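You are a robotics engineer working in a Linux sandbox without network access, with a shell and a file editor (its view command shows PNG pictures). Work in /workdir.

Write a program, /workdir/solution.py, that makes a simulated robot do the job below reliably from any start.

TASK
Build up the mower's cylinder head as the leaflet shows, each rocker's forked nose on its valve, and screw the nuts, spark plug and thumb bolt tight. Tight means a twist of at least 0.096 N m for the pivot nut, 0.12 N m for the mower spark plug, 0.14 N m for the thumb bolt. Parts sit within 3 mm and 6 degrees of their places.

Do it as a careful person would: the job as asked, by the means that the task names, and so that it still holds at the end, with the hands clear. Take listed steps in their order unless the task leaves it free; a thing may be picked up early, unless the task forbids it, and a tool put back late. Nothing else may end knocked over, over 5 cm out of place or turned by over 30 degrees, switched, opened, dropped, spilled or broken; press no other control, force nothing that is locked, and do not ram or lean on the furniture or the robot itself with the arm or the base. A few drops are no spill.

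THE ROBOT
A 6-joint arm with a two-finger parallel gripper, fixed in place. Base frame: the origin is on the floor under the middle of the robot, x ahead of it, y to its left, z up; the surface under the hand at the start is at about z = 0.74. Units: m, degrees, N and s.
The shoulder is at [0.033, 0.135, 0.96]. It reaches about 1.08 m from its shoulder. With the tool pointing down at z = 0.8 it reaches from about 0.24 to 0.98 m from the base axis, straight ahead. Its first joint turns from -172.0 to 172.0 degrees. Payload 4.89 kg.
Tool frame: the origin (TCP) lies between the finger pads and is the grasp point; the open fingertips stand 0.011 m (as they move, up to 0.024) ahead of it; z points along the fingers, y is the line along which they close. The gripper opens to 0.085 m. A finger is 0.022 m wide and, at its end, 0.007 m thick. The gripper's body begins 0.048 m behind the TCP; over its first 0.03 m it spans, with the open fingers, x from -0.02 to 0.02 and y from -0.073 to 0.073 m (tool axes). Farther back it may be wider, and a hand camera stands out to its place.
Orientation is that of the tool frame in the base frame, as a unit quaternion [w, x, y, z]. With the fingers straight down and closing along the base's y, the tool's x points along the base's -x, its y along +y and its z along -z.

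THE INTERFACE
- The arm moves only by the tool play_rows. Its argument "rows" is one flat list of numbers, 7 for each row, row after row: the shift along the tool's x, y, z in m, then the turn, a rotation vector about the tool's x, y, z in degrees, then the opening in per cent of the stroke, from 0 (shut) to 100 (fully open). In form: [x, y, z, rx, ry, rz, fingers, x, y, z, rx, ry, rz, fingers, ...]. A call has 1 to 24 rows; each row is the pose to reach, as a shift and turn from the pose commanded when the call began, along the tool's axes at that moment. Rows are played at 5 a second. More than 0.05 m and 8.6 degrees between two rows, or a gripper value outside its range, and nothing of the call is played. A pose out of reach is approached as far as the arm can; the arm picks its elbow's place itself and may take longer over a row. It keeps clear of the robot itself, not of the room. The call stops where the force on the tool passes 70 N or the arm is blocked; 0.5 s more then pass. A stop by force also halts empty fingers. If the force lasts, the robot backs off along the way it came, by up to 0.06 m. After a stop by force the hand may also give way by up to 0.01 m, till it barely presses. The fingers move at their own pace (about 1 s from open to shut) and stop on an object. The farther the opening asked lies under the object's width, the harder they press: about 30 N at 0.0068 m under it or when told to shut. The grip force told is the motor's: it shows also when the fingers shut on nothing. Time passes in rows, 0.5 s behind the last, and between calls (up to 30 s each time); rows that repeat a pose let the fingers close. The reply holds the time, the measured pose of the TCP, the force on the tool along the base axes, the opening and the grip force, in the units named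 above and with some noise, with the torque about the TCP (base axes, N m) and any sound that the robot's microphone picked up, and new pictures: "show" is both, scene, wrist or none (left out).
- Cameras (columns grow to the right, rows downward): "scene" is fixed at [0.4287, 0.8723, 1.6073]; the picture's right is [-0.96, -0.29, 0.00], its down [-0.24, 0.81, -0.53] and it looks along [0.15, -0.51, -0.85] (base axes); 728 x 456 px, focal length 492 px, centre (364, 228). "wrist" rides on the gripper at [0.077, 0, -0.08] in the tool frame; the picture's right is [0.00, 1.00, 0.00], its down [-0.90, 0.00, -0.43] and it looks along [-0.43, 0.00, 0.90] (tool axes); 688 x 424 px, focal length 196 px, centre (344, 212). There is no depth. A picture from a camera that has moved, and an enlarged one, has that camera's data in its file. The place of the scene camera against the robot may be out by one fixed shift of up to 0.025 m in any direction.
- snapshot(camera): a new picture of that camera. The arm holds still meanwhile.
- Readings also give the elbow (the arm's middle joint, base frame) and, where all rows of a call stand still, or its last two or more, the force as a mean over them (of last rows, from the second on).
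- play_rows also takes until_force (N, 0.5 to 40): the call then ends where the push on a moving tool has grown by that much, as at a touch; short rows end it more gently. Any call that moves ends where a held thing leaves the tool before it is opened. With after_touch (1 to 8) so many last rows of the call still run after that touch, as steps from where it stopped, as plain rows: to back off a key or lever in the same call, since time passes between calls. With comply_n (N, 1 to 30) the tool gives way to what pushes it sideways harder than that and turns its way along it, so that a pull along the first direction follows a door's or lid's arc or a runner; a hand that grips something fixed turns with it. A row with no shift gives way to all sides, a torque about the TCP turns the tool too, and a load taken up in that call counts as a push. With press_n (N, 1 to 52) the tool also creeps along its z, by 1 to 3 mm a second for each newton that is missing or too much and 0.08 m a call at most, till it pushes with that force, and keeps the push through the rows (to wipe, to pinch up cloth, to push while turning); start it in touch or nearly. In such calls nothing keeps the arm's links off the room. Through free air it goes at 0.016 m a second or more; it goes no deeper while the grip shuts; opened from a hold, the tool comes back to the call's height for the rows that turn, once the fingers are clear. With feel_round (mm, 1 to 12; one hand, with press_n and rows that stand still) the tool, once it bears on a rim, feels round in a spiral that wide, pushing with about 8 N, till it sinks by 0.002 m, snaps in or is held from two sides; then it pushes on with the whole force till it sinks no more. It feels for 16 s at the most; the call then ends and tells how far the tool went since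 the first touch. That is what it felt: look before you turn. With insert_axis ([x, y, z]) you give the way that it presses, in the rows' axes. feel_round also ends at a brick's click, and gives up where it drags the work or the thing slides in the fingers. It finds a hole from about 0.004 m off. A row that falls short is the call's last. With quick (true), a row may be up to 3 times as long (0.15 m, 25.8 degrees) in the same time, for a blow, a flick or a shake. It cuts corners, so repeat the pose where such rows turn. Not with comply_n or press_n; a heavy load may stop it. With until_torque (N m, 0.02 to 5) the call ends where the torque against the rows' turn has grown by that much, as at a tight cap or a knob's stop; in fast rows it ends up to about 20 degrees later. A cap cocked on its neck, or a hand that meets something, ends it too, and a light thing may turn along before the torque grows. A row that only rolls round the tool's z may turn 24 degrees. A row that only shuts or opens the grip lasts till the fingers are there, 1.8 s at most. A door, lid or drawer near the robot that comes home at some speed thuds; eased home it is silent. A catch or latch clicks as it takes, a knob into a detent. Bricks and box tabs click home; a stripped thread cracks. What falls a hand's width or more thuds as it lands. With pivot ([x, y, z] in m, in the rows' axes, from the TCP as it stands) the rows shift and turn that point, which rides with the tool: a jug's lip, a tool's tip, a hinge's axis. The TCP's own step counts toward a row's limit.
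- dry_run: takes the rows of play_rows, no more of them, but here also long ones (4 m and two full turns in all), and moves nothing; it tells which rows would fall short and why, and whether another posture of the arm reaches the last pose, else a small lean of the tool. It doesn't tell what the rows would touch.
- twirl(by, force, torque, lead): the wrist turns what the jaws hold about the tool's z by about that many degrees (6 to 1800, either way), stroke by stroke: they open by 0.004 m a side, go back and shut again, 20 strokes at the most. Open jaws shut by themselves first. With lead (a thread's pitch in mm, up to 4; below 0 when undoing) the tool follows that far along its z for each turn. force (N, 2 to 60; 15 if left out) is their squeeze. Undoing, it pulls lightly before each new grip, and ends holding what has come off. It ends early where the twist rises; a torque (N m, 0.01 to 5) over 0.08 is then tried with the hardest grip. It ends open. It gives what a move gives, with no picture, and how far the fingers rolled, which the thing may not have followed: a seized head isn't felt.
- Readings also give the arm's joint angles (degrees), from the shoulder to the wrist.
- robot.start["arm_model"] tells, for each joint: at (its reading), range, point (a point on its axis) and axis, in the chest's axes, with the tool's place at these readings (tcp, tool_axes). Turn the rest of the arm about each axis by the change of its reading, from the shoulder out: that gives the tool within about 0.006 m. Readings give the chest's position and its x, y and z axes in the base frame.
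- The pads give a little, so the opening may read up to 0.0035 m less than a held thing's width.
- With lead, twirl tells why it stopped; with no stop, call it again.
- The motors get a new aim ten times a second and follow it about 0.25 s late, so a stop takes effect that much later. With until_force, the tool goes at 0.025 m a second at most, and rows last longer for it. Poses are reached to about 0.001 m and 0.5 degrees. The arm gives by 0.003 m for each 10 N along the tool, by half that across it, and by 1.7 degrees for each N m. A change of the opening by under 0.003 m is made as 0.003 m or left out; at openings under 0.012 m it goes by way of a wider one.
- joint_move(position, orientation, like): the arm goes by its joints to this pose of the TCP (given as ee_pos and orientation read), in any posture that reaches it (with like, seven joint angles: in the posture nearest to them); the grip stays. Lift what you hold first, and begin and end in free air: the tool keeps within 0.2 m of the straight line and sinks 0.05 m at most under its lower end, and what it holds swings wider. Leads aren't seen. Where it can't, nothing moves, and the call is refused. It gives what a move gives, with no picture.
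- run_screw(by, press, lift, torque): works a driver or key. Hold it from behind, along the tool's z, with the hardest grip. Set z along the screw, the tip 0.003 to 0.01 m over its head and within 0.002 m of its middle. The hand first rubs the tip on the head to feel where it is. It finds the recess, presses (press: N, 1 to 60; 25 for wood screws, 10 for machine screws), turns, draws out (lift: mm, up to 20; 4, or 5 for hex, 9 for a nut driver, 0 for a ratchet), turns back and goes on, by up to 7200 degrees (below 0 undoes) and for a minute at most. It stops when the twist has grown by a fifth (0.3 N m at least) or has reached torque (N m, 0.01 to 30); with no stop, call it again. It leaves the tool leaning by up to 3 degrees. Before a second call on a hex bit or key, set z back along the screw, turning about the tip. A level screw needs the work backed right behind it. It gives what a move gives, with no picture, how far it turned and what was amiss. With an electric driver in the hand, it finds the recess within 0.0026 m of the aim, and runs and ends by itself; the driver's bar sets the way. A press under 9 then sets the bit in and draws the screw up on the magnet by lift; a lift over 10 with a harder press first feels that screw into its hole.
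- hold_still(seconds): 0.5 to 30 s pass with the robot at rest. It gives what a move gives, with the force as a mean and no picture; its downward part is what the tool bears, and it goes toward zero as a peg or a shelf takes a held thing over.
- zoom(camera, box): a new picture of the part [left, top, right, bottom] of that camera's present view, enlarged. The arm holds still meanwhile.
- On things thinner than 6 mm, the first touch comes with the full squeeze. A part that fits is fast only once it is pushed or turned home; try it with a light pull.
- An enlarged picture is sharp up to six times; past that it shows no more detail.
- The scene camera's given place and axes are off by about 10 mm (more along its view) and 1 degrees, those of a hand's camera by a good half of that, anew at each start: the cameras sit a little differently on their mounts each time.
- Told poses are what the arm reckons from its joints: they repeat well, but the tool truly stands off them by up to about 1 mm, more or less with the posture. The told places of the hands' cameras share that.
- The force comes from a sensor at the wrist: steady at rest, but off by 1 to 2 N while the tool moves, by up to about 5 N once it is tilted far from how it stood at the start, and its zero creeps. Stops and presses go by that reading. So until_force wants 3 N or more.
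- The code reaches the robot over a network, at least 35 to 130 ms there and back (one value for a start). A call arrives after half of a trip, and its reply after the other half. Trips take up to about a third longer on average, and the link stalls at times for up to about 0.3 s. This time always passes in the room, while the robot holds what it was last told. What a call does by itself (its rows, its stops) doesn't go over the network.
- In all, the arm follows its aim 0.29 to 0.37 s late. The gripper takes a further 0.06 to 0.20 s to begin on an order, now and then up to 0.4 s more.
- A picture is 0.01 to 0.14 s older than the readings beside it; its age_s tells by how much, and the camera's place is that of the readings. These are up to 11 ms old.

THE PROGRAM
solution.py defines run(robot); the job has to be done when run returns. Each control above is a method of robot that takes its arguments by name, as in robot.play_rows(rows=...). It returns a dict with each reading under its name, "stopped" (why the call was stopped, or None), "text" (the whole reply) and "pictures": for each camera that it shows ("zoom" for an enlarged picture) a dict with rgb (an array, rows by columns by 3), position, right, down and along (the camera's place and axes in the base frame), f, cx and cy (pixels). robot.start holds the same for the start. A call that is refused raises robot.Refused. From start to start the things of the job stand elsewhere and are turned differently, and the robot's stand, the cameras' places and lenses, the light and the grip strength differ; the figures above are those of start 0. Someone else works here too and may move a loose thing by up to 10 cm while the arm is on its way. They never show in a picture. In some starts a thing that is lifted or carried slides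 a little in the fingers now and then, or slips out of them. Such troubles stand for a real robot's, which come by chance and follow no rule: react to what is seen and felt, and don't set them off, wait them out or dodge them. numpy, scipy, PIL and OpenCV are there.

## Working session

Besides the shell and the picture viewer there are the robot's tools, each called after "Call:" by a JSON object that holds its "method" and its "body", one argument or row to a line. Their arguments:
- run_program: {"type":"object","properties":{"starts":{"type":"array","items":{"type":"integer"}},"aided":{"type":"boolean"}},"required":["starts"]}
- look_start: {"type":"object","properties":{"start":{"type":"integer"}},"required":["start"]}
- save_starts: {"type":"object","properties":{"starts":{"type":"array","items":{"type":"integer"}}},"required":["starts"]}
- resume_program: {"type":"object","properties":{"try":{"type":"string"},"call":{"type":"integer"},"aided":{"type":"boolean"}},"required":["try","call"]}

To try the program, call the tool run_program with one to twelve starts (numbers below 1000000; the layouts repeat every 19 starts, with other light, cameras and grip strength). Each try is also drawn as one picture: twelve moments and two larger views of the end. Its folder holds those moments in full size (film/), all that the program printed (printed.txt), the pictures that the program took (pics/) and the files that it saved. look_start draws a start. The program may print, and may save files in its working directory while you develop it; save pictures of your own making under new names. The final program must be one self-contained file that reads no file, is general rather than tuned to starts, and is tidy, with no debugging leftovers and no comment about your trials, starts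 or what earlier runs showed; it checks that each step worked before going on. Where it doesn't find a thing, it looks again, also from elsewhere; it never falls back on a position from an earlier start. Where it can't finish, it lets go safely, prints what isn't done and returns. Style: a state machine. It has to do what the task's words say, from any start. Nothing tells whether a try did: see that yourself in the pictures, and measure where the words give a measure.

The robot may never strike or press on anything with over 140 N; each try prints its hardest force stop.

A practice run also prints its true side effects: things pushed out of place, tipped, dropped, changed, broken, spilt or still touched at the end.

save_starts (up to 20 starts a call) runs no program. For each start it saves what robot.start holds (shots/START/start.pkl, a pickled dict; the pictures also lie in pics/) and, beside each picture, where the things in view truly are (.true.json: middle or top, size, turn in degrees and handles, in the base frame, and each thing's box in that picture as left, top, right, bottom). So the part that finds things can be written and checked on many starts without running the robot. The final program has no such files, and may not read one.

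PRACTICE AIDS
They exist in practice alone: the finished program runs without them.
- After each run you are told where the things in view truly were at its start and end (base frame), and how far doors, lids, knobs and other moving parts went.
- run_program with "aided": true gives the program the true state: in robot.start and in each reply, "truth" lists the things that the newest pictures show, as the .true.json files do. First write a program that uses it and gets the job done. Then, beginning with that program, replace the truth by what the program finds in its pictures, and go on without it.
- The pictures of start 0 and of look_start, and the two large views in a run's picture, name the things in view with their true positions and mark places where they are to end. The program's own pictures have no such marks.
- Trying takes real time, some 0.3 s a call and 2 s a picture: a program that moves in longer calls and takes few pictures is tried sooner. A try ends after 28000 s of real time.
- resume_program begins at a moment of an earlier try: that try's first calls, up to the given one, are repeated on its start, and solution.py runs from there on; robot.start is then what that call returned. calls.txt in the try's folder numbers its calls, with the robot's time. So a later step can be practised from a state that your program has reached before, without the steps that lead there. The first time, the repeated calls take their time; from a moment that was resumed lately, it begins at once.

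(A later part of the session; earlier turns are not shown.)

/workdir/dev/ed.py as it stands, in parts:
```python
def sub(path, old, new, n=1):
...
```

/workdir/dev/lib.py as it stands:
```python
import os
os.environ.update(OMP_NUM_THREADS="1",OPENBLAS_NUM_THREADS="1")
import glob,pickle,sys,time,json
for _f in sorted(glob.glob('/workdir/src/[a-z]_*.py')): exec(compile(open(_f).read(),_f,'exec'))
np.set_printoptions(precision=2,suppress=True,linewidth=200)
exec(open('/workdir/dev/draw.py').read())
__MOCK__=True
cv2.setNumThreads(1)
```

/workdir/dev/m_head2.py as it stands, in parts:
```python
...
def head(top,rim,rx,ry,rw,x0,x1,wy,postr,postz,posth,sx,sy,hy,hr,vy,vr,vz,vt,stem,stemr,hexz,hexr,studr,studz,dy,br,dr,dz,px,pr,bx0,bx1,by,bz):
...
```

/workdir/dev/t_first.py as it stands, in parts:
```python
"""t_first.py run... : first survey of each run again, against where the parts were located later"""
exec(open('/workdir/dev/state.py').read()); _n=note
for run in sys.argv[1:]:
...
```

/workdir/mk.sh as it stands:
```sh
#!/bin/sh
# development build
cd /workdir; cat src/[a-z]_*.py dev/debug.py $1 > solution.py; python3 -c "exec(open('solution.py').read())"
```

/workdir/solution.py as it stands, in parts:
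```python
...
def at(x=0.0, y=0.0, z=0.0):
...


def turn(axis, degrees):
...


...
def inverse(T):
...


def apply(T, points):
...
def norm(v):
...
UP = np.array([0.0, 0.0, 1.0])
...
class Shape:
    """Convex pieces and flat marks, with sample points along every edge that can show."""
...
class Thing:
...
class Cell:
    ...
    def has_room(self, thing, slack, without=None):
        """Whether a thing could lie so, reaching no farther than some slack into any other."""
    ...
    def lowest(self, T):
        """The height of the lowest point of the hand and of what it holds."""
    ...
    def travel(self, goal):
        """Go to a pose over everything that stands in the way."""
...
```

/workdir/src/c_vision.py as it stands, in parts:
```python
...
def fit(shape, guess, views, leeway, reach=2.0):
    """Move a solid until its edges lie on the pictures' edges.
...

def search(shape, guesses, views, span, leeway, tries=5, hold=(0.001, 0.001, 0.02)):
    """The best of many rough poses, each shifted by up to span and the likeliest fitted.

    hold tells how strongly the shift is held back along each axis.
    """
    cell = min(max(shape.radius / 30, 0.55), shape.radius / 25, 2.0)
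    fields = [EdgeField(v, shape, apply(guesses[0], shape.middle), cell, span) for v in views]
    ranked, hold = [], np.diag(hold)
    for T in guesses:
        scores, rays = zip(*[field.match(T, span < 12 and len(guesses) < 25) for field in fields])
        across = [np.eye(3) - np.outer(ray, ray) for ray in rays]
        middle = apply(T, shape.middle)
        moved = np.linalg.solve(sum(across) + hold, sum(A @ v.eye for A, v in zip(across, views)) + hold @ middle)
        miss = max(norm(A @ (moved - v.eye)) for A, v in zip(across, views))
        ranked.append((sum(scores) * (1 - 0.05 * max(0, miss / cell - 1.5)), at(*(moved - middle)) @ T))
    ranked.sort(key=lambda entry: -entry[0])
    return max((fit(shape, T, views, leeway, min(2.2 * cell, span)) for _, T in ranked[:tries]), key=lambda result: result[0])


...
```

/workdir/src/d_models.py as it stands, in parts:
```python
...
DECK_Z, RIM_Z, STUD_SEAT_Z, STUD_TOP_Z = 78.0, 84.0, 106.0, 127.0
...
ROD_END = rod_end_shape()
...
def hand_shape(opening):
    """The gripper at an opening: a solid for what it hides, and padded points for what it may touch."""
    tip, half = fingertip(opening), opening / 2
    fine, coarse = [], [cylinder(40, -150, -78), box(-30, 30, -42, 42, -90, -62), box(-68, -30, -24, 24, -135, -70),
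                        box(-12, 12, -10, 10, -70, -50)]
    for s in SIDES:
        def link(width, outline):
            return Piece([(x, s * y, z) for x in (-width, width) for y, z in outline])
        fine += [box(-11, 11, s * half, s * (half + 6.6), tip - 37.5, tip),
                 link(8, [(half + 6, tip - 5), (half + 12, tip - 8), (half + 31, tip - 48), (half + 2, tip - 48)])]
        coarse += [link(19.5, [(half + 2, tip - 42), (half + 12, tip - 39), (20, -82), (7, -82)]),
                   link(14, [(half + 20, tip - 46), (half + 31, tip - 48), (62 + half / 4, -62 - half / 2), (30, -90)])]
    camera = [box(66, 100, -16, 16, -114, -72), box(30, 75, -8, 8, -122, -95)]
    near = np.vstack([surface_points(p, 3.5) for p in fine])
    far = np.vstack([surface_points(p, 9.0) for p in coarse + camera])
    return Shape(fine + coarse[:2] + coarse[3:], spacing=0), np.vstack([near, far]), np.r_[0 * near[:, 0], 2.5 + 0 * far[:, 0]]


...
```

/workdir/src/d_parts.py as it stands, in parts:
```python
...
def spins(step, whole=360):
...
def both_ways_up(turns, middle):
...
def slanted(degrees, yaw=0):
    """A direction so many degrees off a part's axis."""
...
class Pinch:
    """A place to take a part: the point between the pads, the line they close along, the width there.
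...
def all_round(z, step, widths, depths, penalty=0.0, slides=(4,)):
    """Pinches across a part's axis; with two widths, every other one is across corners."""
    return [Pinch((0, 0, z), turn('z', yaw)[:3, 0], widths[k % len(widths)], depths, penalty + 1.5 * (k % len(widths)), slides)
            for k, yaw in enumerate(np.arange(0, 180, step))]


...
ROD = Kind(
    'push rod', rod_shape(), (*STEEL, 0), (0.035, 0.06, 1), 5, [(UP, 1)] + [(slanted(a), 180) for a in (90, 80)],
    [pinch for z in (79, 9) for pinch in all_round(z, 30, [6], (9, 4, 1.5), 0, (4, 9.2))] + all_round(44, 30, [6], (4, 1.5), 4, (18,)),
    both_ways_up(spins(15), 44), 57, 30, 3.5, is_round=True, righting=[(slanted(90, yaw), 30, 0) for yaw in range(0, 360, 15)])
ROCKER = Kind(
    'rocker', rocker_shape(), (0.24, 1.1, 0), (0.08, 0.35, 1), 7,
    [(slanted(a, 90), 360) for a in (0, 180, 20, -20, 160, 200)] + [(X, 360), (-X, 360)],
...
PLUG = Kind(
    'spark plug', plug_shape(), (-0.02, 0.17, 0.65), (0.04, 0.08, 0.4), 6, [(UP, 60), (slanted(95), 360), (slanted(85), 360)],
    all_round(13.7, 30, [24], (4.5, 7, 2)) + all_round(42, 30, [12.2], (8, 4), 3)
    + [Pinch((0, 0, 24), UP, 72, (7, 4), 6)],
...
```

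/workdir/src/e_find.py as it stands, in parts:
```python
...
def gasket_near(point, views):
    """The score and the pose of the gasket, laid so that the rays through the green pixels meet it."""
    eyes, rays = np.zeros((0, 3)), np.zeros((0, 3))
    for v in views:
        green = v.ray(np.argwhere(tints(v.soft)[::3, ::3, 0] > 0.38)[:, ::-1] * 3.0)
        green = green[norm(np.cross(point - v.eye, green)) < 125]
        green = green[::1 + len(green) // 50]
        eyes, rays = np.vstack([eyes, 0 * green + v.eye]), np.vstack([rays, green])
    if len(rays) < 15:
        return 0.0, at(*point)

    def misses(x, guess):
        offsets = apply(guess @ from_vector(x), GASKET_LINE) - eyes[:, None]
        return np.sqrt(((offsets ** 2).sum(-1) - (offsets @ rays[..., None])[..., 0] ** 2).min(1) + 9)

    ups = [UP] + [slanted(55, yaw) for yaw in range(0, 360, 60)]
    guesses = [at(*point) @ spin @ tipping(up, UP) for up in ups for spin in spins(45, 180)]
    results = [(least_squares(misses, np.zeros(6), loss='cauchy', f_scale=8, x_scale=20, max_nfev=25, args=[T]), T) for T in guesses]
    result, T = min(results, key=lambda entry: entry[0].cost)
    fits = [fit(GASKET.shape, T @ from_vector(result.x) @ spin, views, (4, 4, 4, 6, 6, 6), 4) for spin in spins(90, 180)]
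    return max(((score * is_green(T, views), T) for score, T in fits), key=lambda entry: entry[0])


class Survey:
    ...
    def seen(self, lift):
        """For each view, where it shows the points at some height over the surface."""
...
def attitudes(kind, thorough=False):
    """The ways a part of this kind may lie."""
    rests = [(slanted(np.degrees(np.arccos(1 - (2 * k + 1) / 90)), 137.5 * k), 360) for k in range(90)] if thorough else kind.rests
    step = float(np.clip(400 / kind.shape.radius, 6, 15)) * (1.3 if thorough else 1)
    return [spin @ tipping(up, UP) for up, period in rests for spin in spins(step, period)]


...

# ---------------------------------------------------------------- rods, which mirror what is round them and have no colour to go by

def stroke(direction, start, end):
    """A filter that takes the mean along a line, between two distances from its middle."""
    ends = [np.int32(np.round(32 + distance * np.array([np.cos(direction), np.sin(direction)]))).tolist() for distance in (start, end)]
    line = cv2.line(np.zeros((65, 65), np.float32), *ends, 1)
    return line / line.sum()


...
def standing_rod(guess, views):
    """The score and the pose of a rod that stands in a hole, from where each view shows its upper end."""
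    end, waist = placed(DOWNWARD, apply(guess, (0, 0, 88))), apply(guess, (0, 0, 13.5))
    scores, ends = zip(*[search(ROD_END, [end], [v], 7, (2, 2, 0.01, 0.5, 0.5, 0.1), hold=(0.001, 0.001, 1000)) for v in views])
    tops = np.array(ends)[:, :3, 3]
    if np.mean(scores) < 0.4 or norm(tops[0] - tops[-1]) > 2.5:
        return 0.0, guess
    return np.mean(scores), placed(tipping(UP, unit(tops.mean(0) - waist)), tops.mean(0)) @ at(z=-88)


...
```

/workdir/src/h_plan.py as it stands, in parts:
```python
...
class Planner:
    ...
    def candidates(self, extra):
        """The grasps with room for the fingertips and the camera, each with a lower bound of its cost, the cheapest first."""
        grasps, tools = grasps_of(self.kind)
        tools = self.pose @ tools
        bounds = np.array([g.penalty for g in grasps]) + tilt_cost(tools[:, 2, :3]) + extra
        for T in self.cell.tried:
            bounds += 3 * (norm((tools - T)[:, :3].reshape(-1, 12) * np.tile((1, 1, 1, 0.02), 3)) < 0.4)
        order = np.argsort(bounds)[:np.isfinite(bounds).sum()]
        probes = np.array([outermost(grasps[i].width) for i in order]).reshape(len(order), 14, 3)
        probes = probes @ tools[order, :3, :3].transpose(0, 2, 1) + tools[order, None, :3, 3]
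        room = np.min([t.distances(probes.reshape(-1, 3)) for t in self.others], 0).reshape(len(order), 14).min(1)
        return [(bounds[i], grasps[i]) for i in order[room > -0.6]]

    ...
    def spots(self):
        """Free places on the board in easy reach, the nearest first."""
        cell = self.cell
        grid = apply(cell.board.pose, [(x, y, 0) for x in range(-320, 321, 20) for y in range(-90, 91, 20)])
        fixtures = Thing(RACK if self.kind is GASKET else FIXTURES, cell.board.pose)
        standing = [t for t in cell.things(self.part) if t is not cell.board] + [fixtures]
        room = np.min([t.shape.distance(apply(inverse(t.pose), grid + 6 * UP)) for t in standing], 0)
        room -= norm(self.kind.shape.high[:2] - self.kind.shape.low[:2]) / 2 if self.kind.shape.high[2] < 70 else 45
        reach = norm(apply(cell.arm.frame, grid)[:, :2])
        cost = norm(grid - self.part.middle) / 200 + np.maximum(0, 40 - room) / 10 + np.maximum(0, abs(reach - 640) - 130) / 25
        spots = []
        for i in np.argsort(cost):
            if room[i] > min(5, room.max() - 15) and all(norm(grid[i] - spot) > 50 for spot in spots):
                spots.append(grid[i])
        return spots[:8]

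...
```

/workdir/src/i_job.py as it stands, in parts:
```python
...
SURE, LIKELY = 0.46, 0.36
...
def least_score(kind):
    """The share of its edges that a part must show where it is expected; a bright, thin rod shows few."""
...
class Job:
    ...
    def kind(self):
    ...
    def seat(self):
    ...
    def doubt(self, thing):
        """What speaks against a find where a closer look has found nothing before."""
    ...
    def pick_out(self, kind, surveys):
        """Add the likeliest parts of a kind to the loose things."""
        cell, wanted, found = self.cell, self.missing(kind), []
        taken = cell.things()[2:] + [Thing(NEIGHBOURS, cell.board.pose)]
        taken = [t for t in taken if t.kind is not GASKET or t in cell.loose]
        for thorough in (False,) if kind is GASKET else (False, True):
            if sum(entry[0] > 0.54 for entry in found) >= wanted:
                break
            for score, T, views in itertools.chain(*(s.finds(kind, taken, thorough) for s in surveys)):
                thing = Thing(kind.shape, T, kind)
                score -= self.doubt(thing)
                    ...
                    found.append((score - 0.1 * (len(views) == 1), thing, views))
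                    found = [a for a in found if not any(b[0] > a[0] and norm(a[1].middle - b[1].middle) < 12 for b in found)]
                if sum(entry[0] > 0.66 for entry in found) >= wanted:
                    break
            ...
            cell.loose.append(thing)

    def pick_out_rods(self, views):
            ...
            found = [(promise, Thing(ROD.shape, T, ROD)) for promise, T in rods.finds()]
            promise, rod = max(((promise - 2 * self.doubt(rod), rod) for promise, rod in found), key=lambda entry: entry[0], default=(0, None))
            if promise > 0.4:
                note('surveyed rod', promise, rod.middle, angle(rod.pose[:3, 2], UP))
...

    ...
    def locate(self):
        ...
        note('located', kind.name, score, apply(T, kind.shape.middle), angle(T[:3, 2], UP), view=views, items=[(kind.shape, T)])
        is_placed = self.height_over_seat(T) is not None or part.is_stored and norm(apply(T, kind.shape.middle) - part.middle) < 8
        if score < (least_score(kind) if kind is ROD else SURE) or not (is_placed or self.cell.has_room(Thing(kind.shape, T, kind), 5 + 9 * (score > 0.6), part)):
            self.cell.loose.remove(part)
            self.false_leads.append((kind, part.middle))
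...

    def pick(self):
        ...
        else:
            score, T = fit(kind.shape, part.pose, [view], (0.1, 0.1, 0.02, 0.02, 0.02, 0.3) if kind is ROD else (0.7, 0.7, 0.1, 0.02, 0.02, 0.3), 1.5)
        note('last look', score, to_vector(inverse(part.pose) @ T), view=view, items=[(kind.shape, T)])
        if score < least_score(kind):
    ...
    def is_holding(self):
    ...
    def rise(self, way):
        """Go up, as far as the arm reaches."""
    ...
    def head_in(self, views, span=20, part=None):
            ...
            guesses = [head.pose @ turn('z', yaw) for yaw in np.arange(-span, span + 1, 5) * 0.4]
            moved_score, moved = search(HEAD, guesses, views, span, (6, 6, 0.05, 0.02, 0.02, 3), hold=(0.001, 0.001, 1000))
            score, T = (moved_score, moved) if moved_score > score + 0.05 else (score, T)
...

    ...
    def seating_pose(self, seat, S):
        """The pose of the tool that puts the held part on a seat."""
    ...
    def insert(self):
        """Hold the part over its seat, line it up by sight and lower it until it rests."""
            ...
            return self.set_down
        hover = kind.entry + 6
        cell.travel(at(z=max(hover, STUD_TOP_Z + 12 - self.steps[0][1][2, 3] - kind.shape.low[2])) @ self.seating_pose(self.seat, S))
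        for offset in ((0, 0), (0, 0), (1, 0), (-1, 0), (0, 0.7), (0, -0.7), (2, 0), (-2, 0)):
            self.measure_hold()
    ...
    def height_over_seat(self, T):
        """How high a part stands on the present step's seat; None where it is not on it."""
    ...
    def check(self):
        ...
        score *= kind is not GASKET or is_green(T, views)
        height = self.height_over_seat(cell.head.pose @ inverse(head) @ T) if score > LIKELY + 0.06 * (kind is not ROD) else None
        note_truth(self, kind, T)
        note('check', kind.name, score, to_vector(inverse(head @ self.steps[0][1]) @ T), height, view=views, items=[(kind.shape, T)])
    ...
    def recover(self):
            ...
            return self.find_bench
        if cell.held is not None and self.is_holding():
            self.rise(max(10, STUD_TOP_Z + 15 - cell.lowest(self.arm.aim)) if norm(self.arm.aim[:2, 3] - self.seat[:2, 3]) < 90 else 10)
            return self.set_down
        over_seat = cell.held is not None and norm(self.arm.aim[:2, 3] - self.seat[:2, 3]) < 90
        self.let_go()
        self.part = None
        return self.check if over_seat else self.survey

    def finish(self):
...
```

```bash
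cd /workdir; cat > /tmp/e2.py <<'EOF'
import sys; sys.path.insert(0,'/workdir/dev')
from ed import *
sub('src/c_vision.py','''    return max((fit(shape, T, views, leeway, min(2.2 * cell, span)) for _, T in ranked[:tries]), key=lambda result: result[0])''',
'''    fits = [fit(shape, T, views, leeway, min(2.2 * cell, span)) for _, T in ranked[:tries]]
    return max(fits, key=lambda result: result[0])''')
sub('src/d_models.py','''    return Shape(fine + coarse[:2] + coarse[3:], spacing=0), np.vstack([near, far]), np.r_[0 * near[:, 0], 2.5 + 0 * far[:, 0]]''',
'''    paddings = np.r_[np.zeros(len(near)), np.full(len(far), 2.5)]
    return Shape(fine + coarse[:2] + coarse[3:], spacing=0), np.vstack([near, far]), paddings''')
sub('src/d_parts.py','''    return [Pinch((0, 0, z), turn('z', yaw)[:3, 0], widths[k % len(widths)], depths, penalty + 1.5 * (k % len(widths)), slides)
''','''    return [Pinch((0, 0, z), turn('z', yaw)[:3, 0], widths[k % len(widths)], depths,
                  penalty + 1.5 * (k % len(widths)), slides)
''')
sub('src/d_parts.py','''(4, 9.2))] + all_round(44, 30, [6], (4, 1.5), 4, (18,)),
    both_ways_up(spins(15), 44), 57, 30, 3.5, is_round=True, righting=''','''(4, 9.2))]
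    + all_round(44, 30, [6], (4, 1.5), 4, (18,)),
    both_ways_up(spins(15), 44), 57, 30, 3.5, is_round=True,
    righting=''')
sub('src/d_parts.py','''(0.04, 0.08, 0.4), 6, [(UP, 60),''','''(0.04, 0.08, 0.4), 6,
    [(UP, 60),''')
sub('src/e_find.py','''    results = [(least_squares(misses, np.zeros(6), loss='cauchy', f_scale=8, x_scale=20, max_nfev=25, args=[T]), T) for T in guesses]''',
'''    results = [(least_squares(misses, np.zeros(6), loss='cauchy', f_scale=8, x_scale=20, max_nfev=25, args=[T]), T)
               for T in guesses]''')
sub('src/e_find.py','''    rests = [(slanted(np.degrees(np.arccos(1 - (2 * k + 1) / 90)), 137.5 * k), 360) for k in range(90)] if thorough else kind.rests
''','''    any_way_up = [(slanted(np.degrees(np.arccos(1 - (2 * k + 1) / 90)), 137.5 * k), 360) for k in range(90)]
    rests = any_way_up if thorough else kind.rests
''')
sub('src/e_find.py','''# ---------------------------------------------------------------- rods, which mirror what is round them and have no colour to go by''',
'''# ---------------------------------------------------------------- rods, which shine and have no colour to go by''')
sub('src/e_find.py','''    ends = [np.int32(np.round(32 + distance * np.array([np.cos(direction), np.sin(direction)]))).tolist() for distance in (start, end)]
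''','''    along = np.array([np.cos(direction), np.sin(direction)])
    ends = [np.int32(np.round(32 + distance * along)).tolist() for distance in (start, end)]
''')
sub('src/e_find.py','''    scores, ends = zip(*[search(ROD_END, [end], [v], 7, (2, 2, 0.01, 0.5, 0.5, 0.1), hold=(0.001, 0.001, 1000)) for v in views])''',
'''    scores, ends = zip(*[search(ROD_END, [end], [v], 7, (2, 2, 0.01, 0.5, 0.5, 0.1), hold=LEVEL) for v in views])''')
sub('src/e_find.py','hold=(0.001, 0.001, 1000)','hold=LEVEL',0)
sub('src/i_job.py','hold=(0.001, 0.001, 1000)','hold=LEVEL',0)
sub('src/c_vision.py','''def search(shape,''','''LEVEL = (0.001, 0.001, 1000)


def search(shape,''')
sub('src/c_vision.py','''    hold tells how strongly the shift is held back along each axis.''','''    hold tells how strongly the shift is held back along each axis; LEVEL keeps the height.''')
sub('src/h_plan.py','''        """The grasps with room for the fingertips and the camera, each with a lower bound of its cost, the cheapest first."""''',
'''        """The grasps with room for fingertips and camera, each with a lower bound of its cost, the cheapest first."""''')
sub('src/h_plan.py','''        cost = norm(grid - self.part.middle) / 200 + np.maximum(0, 40 - room) / 10 + np.maximum(0, abs(reach - 640) - 130) / 25
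''','''        cost = norm(grid - self.part.middle) / 200 + np.maximum(0, 40 - room) / 10
        cost += np.maximum(0, abs(reach - 640) - 130) / 25
''')
sub('src/i_job.py','''                    found = [a for a in found if not any(b[0] > a[0] and norm(a[1].middle - b[1].middle) < 12 for b in found)]''',
'''                    found = [a for a in found
                             if not any(b[0] > a[0] and norm(a[1].middle - b[1].middle) < 12 for b in found)]''')
sub('src/i_job.py','''            promise, rod = max(((promise - 2 * self.doubt(rod), rod) for promise, rod in found), key=lambda entry: entry[0], default=(0, None))
''','''            found = [(promise - 2 * self.doubt(rod), rod) for promise, rod in found]
            promise, rod = max(found, key=lambda entry: entry[0], default=(0, None))
''')
sub('src/i_job.py','''        is_placed = self.height_over_seat(T) is not None or part.is_stored and norm(apply(T, kind.shape.middle) - part.middle) < 8
        if score < (least_score(kind) if kind is ROD else SURE) or not (is_placed or self.cell.has_room(Thing(kind.shape, T, kind), 5 + 9 * (score > 0.6), part)):
''','''        seen = Thing(kind.shape, T, kind)
        is_placed = self.height_over_seat(T) is not None or part.is_stored and norm(seen.middle - part.middle) < 8
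        is_possible = is_placed or self.cell.has_room(seen, 5 + 9 * (score > 0.6), part)
        if score < (least_score(kind) if kind is ROD else SURE) or not is_possible:
''')
sub('src/i_job.py','''            score, T = fit(kind.shape, part.pose, [view], (0.1, 0.1, 0.02, 0.02, 0.02, 0.3) if kind is ROD else (0.7, 0.7, 0.1, 0.02, 0.02, 0.3), 1.5)
''','''            shifts = (0.1, 0.1, 0.02) if kind is ROD else (0.7, 0.7, 0.1)
            score, T = fit(kind.shape, part.pose, [view], (*shifts, 0.02, 0.02, 0.3), 1.5)
''')
sub('src/i_job.py','''        hover = kind.entry + 6
        cell.travel(at(z=max(hover, STUD_TOP_Z + 12 - self.steps[0][1][2, 3] - kind.shape.low[2])) @ self.seating_pose(self.seat, S))
''','''        hover, over_studs = kind.entry + 6, STUD_TOP_Z + 12 - self.steps[0][1][2, 3] - kind.shape.low[2]
        cell.travel(at(z=max(hover, over_studs)) @ self.seating_pose(self.seat, S))
''')
sub('src/i_job.py','''        height = self.height_over_seat(cell.head.pose @ inverse(head) @ T) if score > LIKELY + 0.06 * (kind is not ROD) else None
''','''        is_seen = score > LIKELY + 0.06 * (kind is not ROD)
        height = self.height_over_seat(cell.head.pose @ inverse(head) @ T) if is_seen else None
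''')
sub('src/i_job.py','''        if cell.held is not None and self.is_holding():
            self.rise(max(10, STUD_TOP_Z + 15 - cell.lowest(self.arm.aim)) if norm(self.arm.aim[:2, 3] - self.seat[:2, 3]) < 90 else 10)
            return self.set_down
        over_seat = cell.held is not None and norm(self.arm.aim[:2, 3] - self.seat[:2, 3]) < 90
''','''        over_seat = cell.held is not None and norm(self.arm.aim[:2, 3] - self.seat[:2, 3]) < 90
        if cell.held is not None and self.is_holding():
            self.rise(max(10, STUD_TOP_Z + 15 - cell.lowest(self.arm.aim)) if over_seat else 10)
            return self.set_down
''')
EOF
python3 /tmp/e2.py; python3 mkfinal.py; awk 'length>125{print NR": "$0}' solution.py; timeout 400 sh dev/pm.sh 3:1 8:2 2>&1 | tail; python3 mkfinal.py; cp solution.py dev/final_v1.py
```

```text
unused: []
long lines: []
2085 lines
3:1 ok [] 91s calls 313 pics 112 [] []
8:2 ok [] 119s calls 329 pics 116 [] []
unused: []
long lines: []
2085 lines
```

Call:
{"method": "run_program", "body": {
  "starts": [200,201,202,203,204,205,206,207,208,209],
  "aided": false
}}

```text
start 200: the program ran to its end; ended at 1366 s after 508 calls; force stops 0; side effects: none; picture: runs/020_start200/film.png
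truly, at the start (base frame, m): cover gasket middle [0.677, 0.45, 0.762], turned -90.0 degrees; push rod middle [0.554, 0.035, 0.799], turned -90.0 degrees; rocker arm middle [0.52, 0.248, 0.758], turned 170.0 degrees; push rod middle [0.554, -0.011, 0.799], turned -90.0 degrees; rocker arm middle [0.509, 0.562, 0.758], turned 162.0 degrees; valve cover middle [0.723, -0.097, 0.784], turned 122.0 degrees; pivot nut middle [0.574, 0.246, 0.758], turned 177.0 degrees; pivot nut middle [0.497, 0.335, 0.746], turned 97.0 degrees; mower spark plug middle [0.552, -0.065, 0.806], turned -90.0 degrees; thumb bolt middle [0.519, -0.141, 0.76], turned -174.0 degrees
truly, at the end (base frame, m): cover gasket middle [0.678, 0.22, 0.837], turned -90.0 degrees; valve cover middle [0.677, 0.22, 0.87], turned 90.0 degrees; mower spark plug middle [0.677, 0.132, 0.855], turned 60.0 degrees; thumb bolt middle [0.677, 0.22, 0.882], turned 66.0 degrees; mower cylinder head middle [0.677, 0.193, 0.815], turned -90.0 degrees; engine board middle [0.642, 0.2, 0.761], turned -90.0 degrees; engine leaflet middle [0.937, 0.264, 0.873], turned -80.0 degrees
done: gasket
done: push rod
done: push rod
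done: rocker
done: rocker
done: nut
done: nut
done: spark plug
done: cover
done: thumb bolt

start 201: the program ran to its end; ended at 1418 s after 538 calls; force stops 0; side effects: none; picture: runs/020_start201/film.png
truly, at the start (base frame, m): cover gasket middle [0.777, 0.55, 0.762], turned -90.0 degrees; push rod middle [0.654, 0.135, 0.799], turned -90.0 degrees; rocker arm middle [0.612, 0.641, 0.758], turned -97.0 degrees; push rod middle [0.654, 0.089, 0.799], turned -90.0 degrees; rocker arm middle [0.595, 0.315, 0.752], turned -91.0 degrees; valve cover middle [0.757, -0.017, 0.784], turned -8.0 degrees; pivot nut middle [0.636, 0.391, 0.758], turned 135.0 degrees; pivot nut middle [0.615, 0.275, 0.758], turned 125.0 degrees; mower spark plug middle [0.652, 0.035, 0.806], turned -90.0 degrees; thumb bolt middle [0.652, 0.194, 0.762], turned -77.0 degrees
truly, at the end (base frame, m): cover gasket middle [0.777, 0.321, 0.837], turned -90.0 degrees; valve cover middle [0.777, 0.319, 0.87], turned 90.0 degrees; mower spark plug middle [0.777, 0.232, 0.855], turned 32.0 degrees; thumb bolt middle [0.777, 0.32, 0.882], turned 69.0 degrees; mower cylinder head middle [0.777, 0.293, 0.815], turned -90.0 degrees; engine leaflet middle [1.03, 0.289, 0.873], turned -92.0 degrees; engine board middle [0.742, 0.3, 0.761], turned -90.0 degrees
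done: gasket
done: push rod
done: push rod
done: rocker
pick: the rocker slipped out
done: rocker
done: nut
insert: the arm was stopped on its way
done: nut
done: spark plug
done: cover
done: thumb bolt

start 202: the program ran to its end; ended at 1369 s after 487 calls; force stops 0; side effects: none; picture: runs/020_start202/film.png
truly, at the start (base frame, m): cover gasket middle [0.677, 0.5, 0.762], turned -90.0 degrees; push rod middle [0.554, 0.085, 0.799], turned -90.0 degrees; rocker arm middle [0.558, 0.536, 0.758], turned -85.0 degrees; push rod middle [0.554, 0.039, 0.799], turned -90.0 degrees; rocker arm middle [0.543, 0.454, 0.758], turned -178.0 degrees; valve cover middle [0.729, -0.045, 0.784], turned -100.0 degrees; pivot nut middle [0.5, 0.454, 0.748], turned 9.0 degrees; pivot nut middle [0.678, 0.575, 0.758], turned 53.0 degrees; mower spark plug middle [0.552, -0.015, 0.806], turned -90.0 degrees; thumb bolt middle [0.481, -0.153, 0.749], turned -176.0 degrees
truly, at the end (base frame, m): cover gasket middle [0.677, 0.27, 0.837], turned 90.0 degrees; valve cover middle [0.677, 0.27, 0.87], turned 90.0 degrees; mower spark plug middle [0.677, 0.182, 0.855], turned 34.0 degrees; thumb bolt middle [0.677, 0.27, 0.882], turned 100.0 degrees; mower cylinder head middle [0.677, 0.242, 0.815], turned -90.0 degrees; engine board middle [0.642, 0.25, 0.761], turned -90.0 degrees; engine leaflet middle [0.949, 0.222, 0.873], turned -87.0 degrees
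done: gasket
done: push rod
done: push rod
done: rocker
done: rocker
done: nut
done: nut
done: spark plug
done: cover
done: thumb bolt

start 203: the program ran to its end; ended at 1428 s after 516 calls; force stops 0; side effects: none; picture: runs/020_start203/film.png
truly, at the start (base frame, m): cover gasket middle [0.727, 0.45, 0.762], turned -90.0 degrees; push rod middle [0.604, 0.035, 0.799], turned -90.0 degrees; rocker arm middle [0.646, 0.536, 0.758], turned 58.0 degrees; push rod middle [0.604, -0.011, 0.799], turned -90.0 degrees; rocker arm middle [0.733, 0.56, 0.758], turned -130.0 degrees; valve cover middle [0.71, -0.022, 0.784], turned 52.0 degrees; pivot nut middle [0.806, 0.339, 0.758], turned 167.0 degrees; pivot nut middle [0.537, 0.569, 0.748], turned 84.0 degrees; mower spark plug middle [0.602, -0.065, 0.806], turned -90.0 degrees; thumb bolt middle [0.646, -0.165, 0.755], turned 35.0 degrees; mower cylinder head middle [0.727, 0.192, 0.815], turned -90.0 degrees; engine board middle [0.692, 0.2, 0.761], turned -90.0 degrees
truly, at the end (base frame, m): cover gasket middle [0.727, 0.22, 0.837], turned -90.0 degrees; valve cover middle [0.728, 0.22, 0.87], turned -90.0 degrees; mower spark plug middle [0.727, 0.132, 0.855], turned 35.0 degrees; thumb bolt middle [0.727, 0.22, 0.882], turned 0.0 degrees; mower cylinder head middle [0.727, 0.192, 0.815], turned -90.0 degrees; engine board middle [0.692, 0.2, 0.761], turned -90.0 degrees; engine leaflet middle [0.955, 0.112, 0.873], turned -91.0 degrees
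done: gasket
done: push rod
done: push rod
locate: the rocker is not where it was
done: rocker
done: rocker
done: nut
done: nut
done: spark plug
done: cover
done: thumb bolt

start 204: the program ran to its end; ended at 1361 s after 534 calls; force stops 0; side effects: none; picture: runs/020_start204/film.png
truly, at the start (base frame, m): cover gasket middle [0.827, 0.55, 0.762], turned -90.0 degrees; push rod middle [0.704, 0.135, 0.799], turned -90.0 degrees; rocker arm middle [0.677, 0.62, 0.758], turned 111.0 degrees; push rod middle [0.704, 0.089, 0.799], turned -90.0 degrees; rocker arm middle [0.723, 0.474, 0.758], turned 166.0 degrees; valve cover middle [0.851, -0.031, 0.784], turned 179.0 degrees; pivot nut middle [0.678, 0.382, 0.758], turned 91.0 degrees; pivot nut middle [0.869, 0.442, 0.758], turned 54.0 degrees; mower spark plug middle [0.702, 0.035, 0.806], turned -90.0 degrees; thumb bolt middle [0.669, -0.034, 0.762], turned -80.0 degrees
truly, at the end (base frame, m): cover gasket middle [0.826, 0.32, 0.837], turned -90.0 degrees; valve cover middle [0.826, 0.32, 0.87], turned 90.0 degrees; mower spark plug middle [0.827, 0.232, 0.855], turned 60.0 degrees; thumb bolt middle [0.827, 0.32, 0.882], turned 67.0 degrees; mower cylinder head middle [0.827, 0.292, 0.815], turned -90.0 degrees; engine board middle [0.792, 0.3, 0.761], turned -90.0 degrees; engine leaflet middle [1.084, 0.387, 0.873], turned -83.0 degrees
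done: gasket
done: push rod
done: push rod
done: rocker
done: rocker
done: nut
done: nut
done: spark plug
done: cover
done: thumb bolt

start 205: the program ran to its end; ended at 1386 s after 561 calls; force stops 0; side effects: none; picture: runs/020_start205/film.png
truly, at the start (base frame, m): cover gasket middle [0.727, 0.6, 0.762], turned -90.0 degrees; push rod middle [0.604, 0.185, 0.799], turned -90.0 degrees; rocker arm middle [0.75, 0.701, 0.758], turned 147.0 degrees; push rod middle [0.604, 0.139, 0.799], turned -90.0 degrees; rocker arm middle [0.583, 0.635, 0.758], turned -174.0 degrees; valve cover middle [0.758, 0.123, 0.784], turned -167.0 degrees; pivot nut middle [0.543, 0.484, 0.748], turned -164.0 degrees; pivot nut middle [0.68, 0.707, 0.758], turned 166.0 degrees; mower spark plug middle [0.602, 0.085, 0.806], turned -90.0 degrees; thumb bolt middle [0.757, -0.008, 0.755], turned 179.0 degrees
truly, at the end (base frame, m): cover gasket middle [0.727, 0.37, 0.837], turned -90.0 degrees; valve cover middle [0.727, 0.37, 0.87], turned 90.0 degrees; mower spark plug middle [0.727, 0.282, 0.855], turned 75.0 degrees; thumb bolt middle [0.727, 0.37, 0.882], turned 158.0 degrees; mower cylinder head middle [0.727, 0.342, 0.815], turned -90.0 degrees; engine board middle [0.692, 0.35, 0.761], turned -90.0 degrees; engine leaflet middle [1.001, 0.342, 0.873], turned -81.0 degrees
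done: gasket
done: push rod
done: push rod
done: rocker
done: rocker
done: nut
done: nut
done: spark plug
done: cover
done: thumb bolt

start 206: the program ran to its end; ended at 1424 s after 545 calls; force stops 0; side effects: none; picture: runs/020_start206/film.png
truly, at the start (base frame, m): cover gasket middle [0.727, 0.55, 0.762], turned -90.0 degrees; push rod middle [0.604, 0.135, 0.799], turned -90.0 degrees; rocker arm middle [0.771, 0.436, 0.758], turned -121.0 degrees; push rod middle [0.604, 0.089, 0.799], turned -90.0 degrees; rocker arm middle [0.597, 0.414, 0.758], turned -8.0 degrees; valve cover middle [0.749, -0.01, 0.784], turned -93.0 degrees; pivot nut middle [0.601, 0.627, 0.758], turned 70.0 degrees; pivot nut middle [0.538, 0.595, 0.748], turned -10.0 degrees; mower spark plug middle [0.602, 0.035, 0.806], turned -90.0 degrees; thumb bolt middle [0.558, 0.246, 0.755], turned 150.0 degrees
truly, at the end (base frame, m): cover gasket middle [0.727, 0.32, 0.837], turned -90.0 degrees; valve cover middle [0.727, 0.32, 0.87], turned -90.0 degrees; mower spark plug middle [0.727, 0.232, 0.855], turned 34.0 degrees; thumb bolt middle [0.727, 0.32, 0.882], turned 69.0 degrees; mower cylinder head middle [0.727, 0.293, 0.815], turned -90.0 degrees; engine leaflet middle [0.975, 0.289, 0.873], turned -83.0 degrees; engine board middle [0.692, 0.3, 0.761], turned -90.0 degrees
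done: gasket
done: push rod
done: push rod
done: rocker
locate: the rocker is not where it was
done: rocker
done: nut
done: nut
done: spark plug
done: cover
done: thumb bolt

start 207: the program ran to its end; ended at 1281 s after 448 calls; force stops 0; side effects: none; picture: runs/020_start207/film.png
truly, at the start (base frame, m): cover gasket middle [0.727, 0.55, 0.762], turned -90.0 degrees; push rod middle [0.604, 0.135, 0.799], turned -90.0 degrees; rocker arm middle [0.605, 0.362, 0.758], turned 60.0 degrees; push rod middle [0.604, 0.089, 0.799], turned -90.0 degrees; rocker arm middle [0.557, 0.535, 0.758], turned -163.0 degrees; valve cover middle [0.694, 0.099, 0.784], turned 179.0 degrees; pivot nut middle [0.647, 0.652, 0.758], turned -32.0 degrees; pivot nut middle [0.778, 0.439, 0.758], turned -137.0 degrees; mower spark plug middle [0.602, 0.035, 0.806], turned -90.0 degrees; thumb bolt middle [0.787, 0.144, 0.762], turned 106.0 degrees
truly, at the end (base frame, m): cover gasket middle [0.727, 0.32, 0.837], turned -90.0 degrees; valve cover middle [0.727, 0.321, 0.87], turned -90.0 degrees; mower spark plug middle [0.727, 0.232, 0.855], turned 75.0 degrees; thumb bolt middle [0.727, 0.32, 0.882], turned 27.0 degrees; mower cylinder head middle [0.727, 0.293, 0.815], turned -90.0 degrees; engine board middle [0.692, 0.3, 0.761], turned -90.0 degrees; engine leaflet middle [0.976, 0.296, 0.873], turned -85.0 degrees
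done: gasket
done: push rod
done: push rod
done: rocker
done: rocker
done: nut
done: nut
done: spark plug
done: cover
done: thumb bolt

start 208: the program ran to its end; ended at 1354 s after 478 calls; force stops 0; side effects: none; picture: runs/020_start208/film.png
truly, at the start (base frame, m): cover gasket middle [0.677, 0.55, 0.762], turned -90.0 degrees; push rod middle [0.554, 0.135, 0.799], turned -90.0 degrees; rocker arm middle [0.6, 0.663, 0.758], turned 81.0 degrees; push rod middle [0.554, 0.089, 0.799], turned -90.0 degrees; rocker arm middle [0.524, 0.626, 0.758], turned -15.0 degrees; valve cover middle [0.745, -0.021, 0.784], turned 84.0 degrees; pivot nut middle [0.495, 0.518, 0.748], turned -90.0 degrees; pivot nut middle [0.682, 0.649, 0.758], turned 46.0 degrees; mower spark plug middle [0.552, 0.035, 0.806], turned -90.0 degrees; thumb bolt middle [0.567, 0.188, 0.762], turned -16.0 degrees
truly, at the end (base frame, m): cover gasket middle [0.677, 0.32, 0.837], turned -90.0 degrees; valve cover middle [0.677, 0.32, 0.87], turned 90.0 degrees; mower spark plug middle [0.677, 0.232, 0.855], turned 52.0 degrees; thumb bolt middle [0.677, 0.32, 0.882], turned 69.0 degrees; mower cylinder head middle [0.677, 0.293, 0.815], turned -90.0 degrees; engine board middle [0.642, 0.3, 0.761], turned -90.0 degrees; engine leaflet middle [0.914, 0.414, 0.873], turned -92.0 degrees
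done: gasket
done: push rod
done: push rod
done: rocker
done: rocker
done: nut
done: nut
done: spark plug
done: cover
done: thumb bolt

start 209: the program ran to its end; ended at 2542 s after 1080 calls; force stops 0; side effects: none; picture: runs/020_start209/film.png
truly, at the start (base frame, m): cover gasket middle [0.677, 0.6, 0.762], turned -90.0 degrees; push rod middle [0.554, 0.185, 0.799], turned -90.0 degrees; rocker arm middle [0.613, 0.696, 0.758], turned -14.0 degrees; push rod middle [0.554, 0.139, 0.799], turned -90.0 degrees; rocker arm middle [0.512, 0.339, 0.758], turned 90.0 degrees; valve cover middle [0.638, 0.07, 0.784], turned -174.0 degrees; pivot nut middle [0.537, 0.474, 0.758], turned -68.0 degrees; pivot nut middle [0.79, 0.387, 0.748], turned -6.0 degrees; mower spark plug middle [0.552, 0.085, 0.806], turned -90.0 degrees; thumb bolt middle [0.509, 0.191, 0.755], turned 129.0 degrees
truly, at the end (base frame, m): cover gasket middle [0.677, 0.371, 0.837], turned 90.0 degrees; push rod middle [0.653, 0.396, 0.817], turned -90.0 degrees; rocker arm middle [0.678, 0.344, 0.864], turned -90.0 degrees; push rod middle [0.653, 0.344, 0.817], turned -90.0 degrees; rocker arm middle [0.677, 0.396, 0.864], turned -90.0 degrees; valve cover middle [0.638, 0.07, 0.784], turned -174.0 degrees; pivot nut middle [0.674, 0.396, 0.874], turned -38.0 degrees; pivot nut middle [0.831, 0.351, 0.749], turned -50.0 degrees; mower spark plug middle [0.552, 0.085, 0.806], turned -90.0 degrees; thumb bolt middle [0.509, 0.191, 0.755], turned 129.0 degrees; mower cylinder head middle [0.677, 0.343, 0.815], turned -90.0 degrees; engine board middle [0.642, 0.35, 0.761], turned -90.0 degrees
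done: gasket
done: push rod
done: push rod
done: rocker
done: rocker
pick: the fingers did not close on the nut
pick: the fingers did not close on the nut
pick: the fingers did not close on the nut
pick: the fingers did not close on the nut
pick: the fingers did not close on the nut
locate: the nut is not where it was
locate: the nut is not where it was
locate: the nut is not where it was
locate: the nut is not where it was
done: nut
locate: the nut is not where it was
locate: the nut is not where it was
locate: the nut is not where it was
locate: the nut is not where it was
locate: the nut is not where it was
locate: the nut is not where it was
pick: the nut slipped out
locate: the nut is not where it was
locate: the nut is not where it was
locate: the arm was stopped on its way
locate: the nut is not where it was
locate: the nut is not where it was
locate: the nut is not where it was
locate: the nut is not where it was
not done: nut
not done: spark plug
not done: cover
not done: thumb bolt
```

```bash
cd /workdir; cmp solution.py dev/final_v1.py && echo same; ls runs/020_start209 | head; ls runs/020_start209/pics | wc -l; cat runs/020_start209/printed.txt | head -50; cat dev/show.py; cat dev/n.sh
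```

```text
same
calls.txt
film
film.png
pics
printed.txt
solution.py
788
done: gasket
done: push rod
done: push rod
done: rocker
done: rocker
pick: the fingers did not close on the nut
pick: the fingers did not close on the nut
pick: the fingers did not close on the nut
pick: the fingers did not close on the nut
pick: the fingers did not close on the nut
locate: the nut is not where it was
locate: the nut is not where it was
locate: the nut is not where it was
locate: the nut is not where it was
done: nut
locate: the nut is not where it was
locate: the nut is not where it was
locate: the nut is not where it was
locate: the nut is not where it was
locate: the nut is not where it was
locate: the nut is not where it was
pick: the nut slipped out
locate: the nut is not where it was
locate: the nut is not where it was
locate: the arm was stopped on its way
locate: the nut is not where it was
locate: the nut is not where it was
locate: the nut is not where it was
locate: the nut is not where it was
not done: nut
not done: spark plug
not done: cover
not done: thumb bolt
"""show.py folder i,j,k cols scale [raw]"""
exec(open('/workdir/dev/lib.py').read())
import os
def load_log(folder):
    L=pickle.load(open(folder+'/log.pkl','rb'))
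    if L and isinstance(L[0]['jpg'],int):
        ix=f'/tmp/ix_{os.path.basename(folder)}.pkl'
        if not os.path.exists(ix): pickle.dump({int(cv2.imread(f).sum(dtype=np.int64)):f for f in glob.glob(folder+'/pics/*.png')},open(ix,'wb'))
        ix=pickle.load(open(ix,'rb'))
        for l in L: l['file']=ix.get(l['jpg'])
    return L
def logview(l):
    rgb=cv2.imread(l['file'])[...,::-1].copy() if 'file' in l else cv2.imdecode(l['jpg'],1)
    return View(dict(rgb=rgb,f=l['f'],cx=l['centre'][0]+.5,cy=l['centre'][1]+.5),l['C'],[(eval(s),T,m) for s,T,m in l['screens']])
if len(sys.argv)>4 and 'show.py' in sys.argv[0]:
    L=load_log(sys.argv[1]); idx=[int(i) for i in sys.argv[2].split(',')]
    sheet([overlay(logview(L[i]),[(eval(s),T) for s,T in L[i]['items']] if len(sys.argv)<6 else [],float(sys.argv[4]),f"{i} {L[i]['tag']}") for i in idx],'/workdir/v/a.png',int(sys.argv[3]))
#!/bin/sh
# n.sh run from-pattern [count] [extra exclusion]
awk -v pat="$2" '$0~pat{p=1} p' /workdir/runs/$1/notes.txt | grep -v "still moving\|surveyed\|force on the tool changed${4:+\\|$4}" | sed "s/'stopped': //; s/the twist at the wrist rose to the //; s/  */ /g; s/-0\. /0 /g; s/\[ /[/g" | cut -c1-170 | head -${3:-40}
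```

View /workdir/runs/020_start209/film.png

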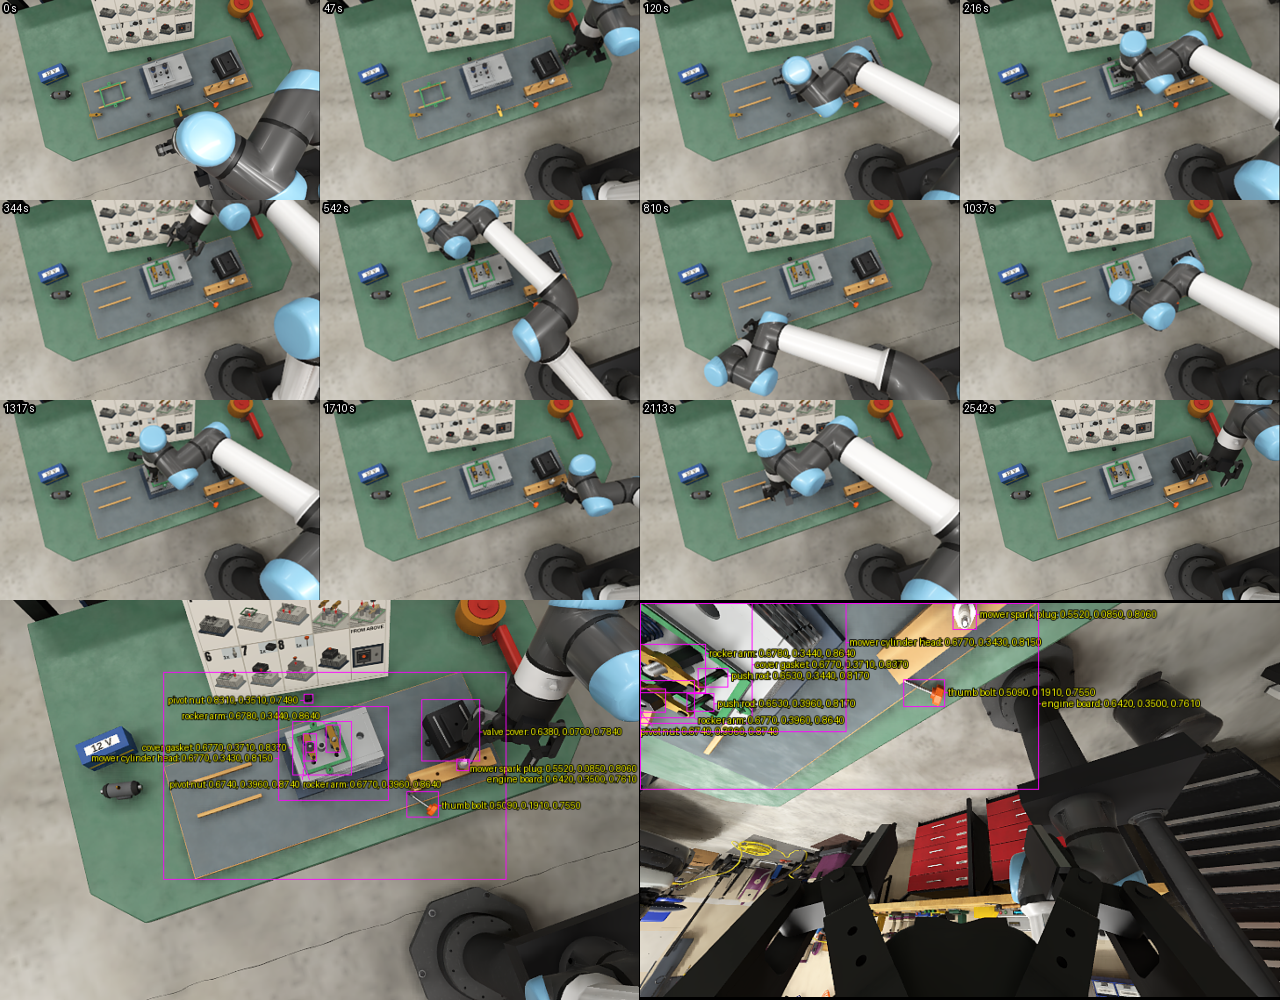

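```bash
cd /workdir; sh mk.sh; grep -n "^DROPS" solution.py; head -c 600 runs/020_start209/calls.txt
```

```text
2116:DROPS={}  # {"else":.4,"cover":.7,"gasket":.7,"spark plug":.8,"thumb bolt":.7}
1 0.1 s snapshot
2 4.1 s play_rows
3 4.2 s zoom
4 6.6 s play_rows
5 6.7 s zoom
6 10.7 s play_rows
7 10.8 s zoom
8 14.8 s play_rows
9 14.8 s zoom
10 18.9 s play_rows
11 18.9 s zoom
12 22.9 s play_rows
13 23.0 s zoom
14 24.0 s play_rows
15 28.8 s play_rows
16 31.3 s play_rows
17 31.3 s zoom
18 33.6 s play_rows
19 33.7 s zoom
20 36.4 s play_rows
21 36.5 s zoom
22 38.8 s play_rows
23 38.8 s zoom
24 41.6 s play_rows
25 41.6 s zoom
26 44.2 s play_rows
27 44.2 s zoom
28 46.8 s play_rows
29 46.8 s zoom
30 49.4 s play_rows
31 49.4 s zoom
32 70.4 s play_rows
33 70.4 s zoom
34 74.6 s play_rows
35 74.7 s 
```

Call:
{"method": "run_program", "body": {
  "starts": [209],
  "aided": true
}}

```text
start 209: the program ran to its end; ended at 1465 s after 722 calls; force stops 0; side effects: none; picture: runs/021_start209/film.png
truly, at the start (base frame, m): cover gasket middle [0.677, 0.6, 0.762], turned -90.0 degrees; push rod middle [0.554, 0.185, 0.799], turned -90.0 degrees; rocker arm middle [0.613, 0.696, 0.758], turned -14.0 degrees; push rod middle [0.554, 0.139, 0.799], turned -90.0 degrees; rocker arm middle [0.512, 0.339, 0.758], turned 90.0 degrees; valve cover middle [0.638, 0.07, 0.784], turned -174.0 degrees; pivot nut middle [0.537, 0.474, 0.758], turned -68.0 degrees; pivot nut middle [0.79, 0.387, 0.748], turned -6.0 degrees; mower spark plug middle [0.552, 0.085, 0.806], turned -90.0 degrees; thumb bolt middle [0.509, 0.191, 0.755], turned 129.0 degrees
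truly, at the end (base frame, m): cover gasket middle [0.677, 0.371, 0.837], turned 90.0 degrees; rocker arm middle [0.678, 0.344, 0.864], turned -90.0 degrees; rocker arm middle [0.678, 0.395, 0.864], turned -90.0 degrees; valve cover middle [0.638, 0.07, 0.784], turned -175.0 degrees; pivot nut middle [0.537, 0.474, 0.758], turned -68.0 degrees; pivot nut middle [0.788, 0.383, 0.749], turned 40.0 degrees; mower spark plug middle [0.552, 0.085, 0.806], turned -90.0 degrees; thumb bolt middle [0.509, 0.191, 0.755], turned 129.0 degrees; mower cylinder head middle [0.677, 0.342, 0.815], turned -90.0 degrees; engine leaflet middle [0.951, 0.342, 0.873], turned -99.0 degrees; engine board middle [0.642, 0.35, 0.761], turned -90.0 degrees
not done: nut
```

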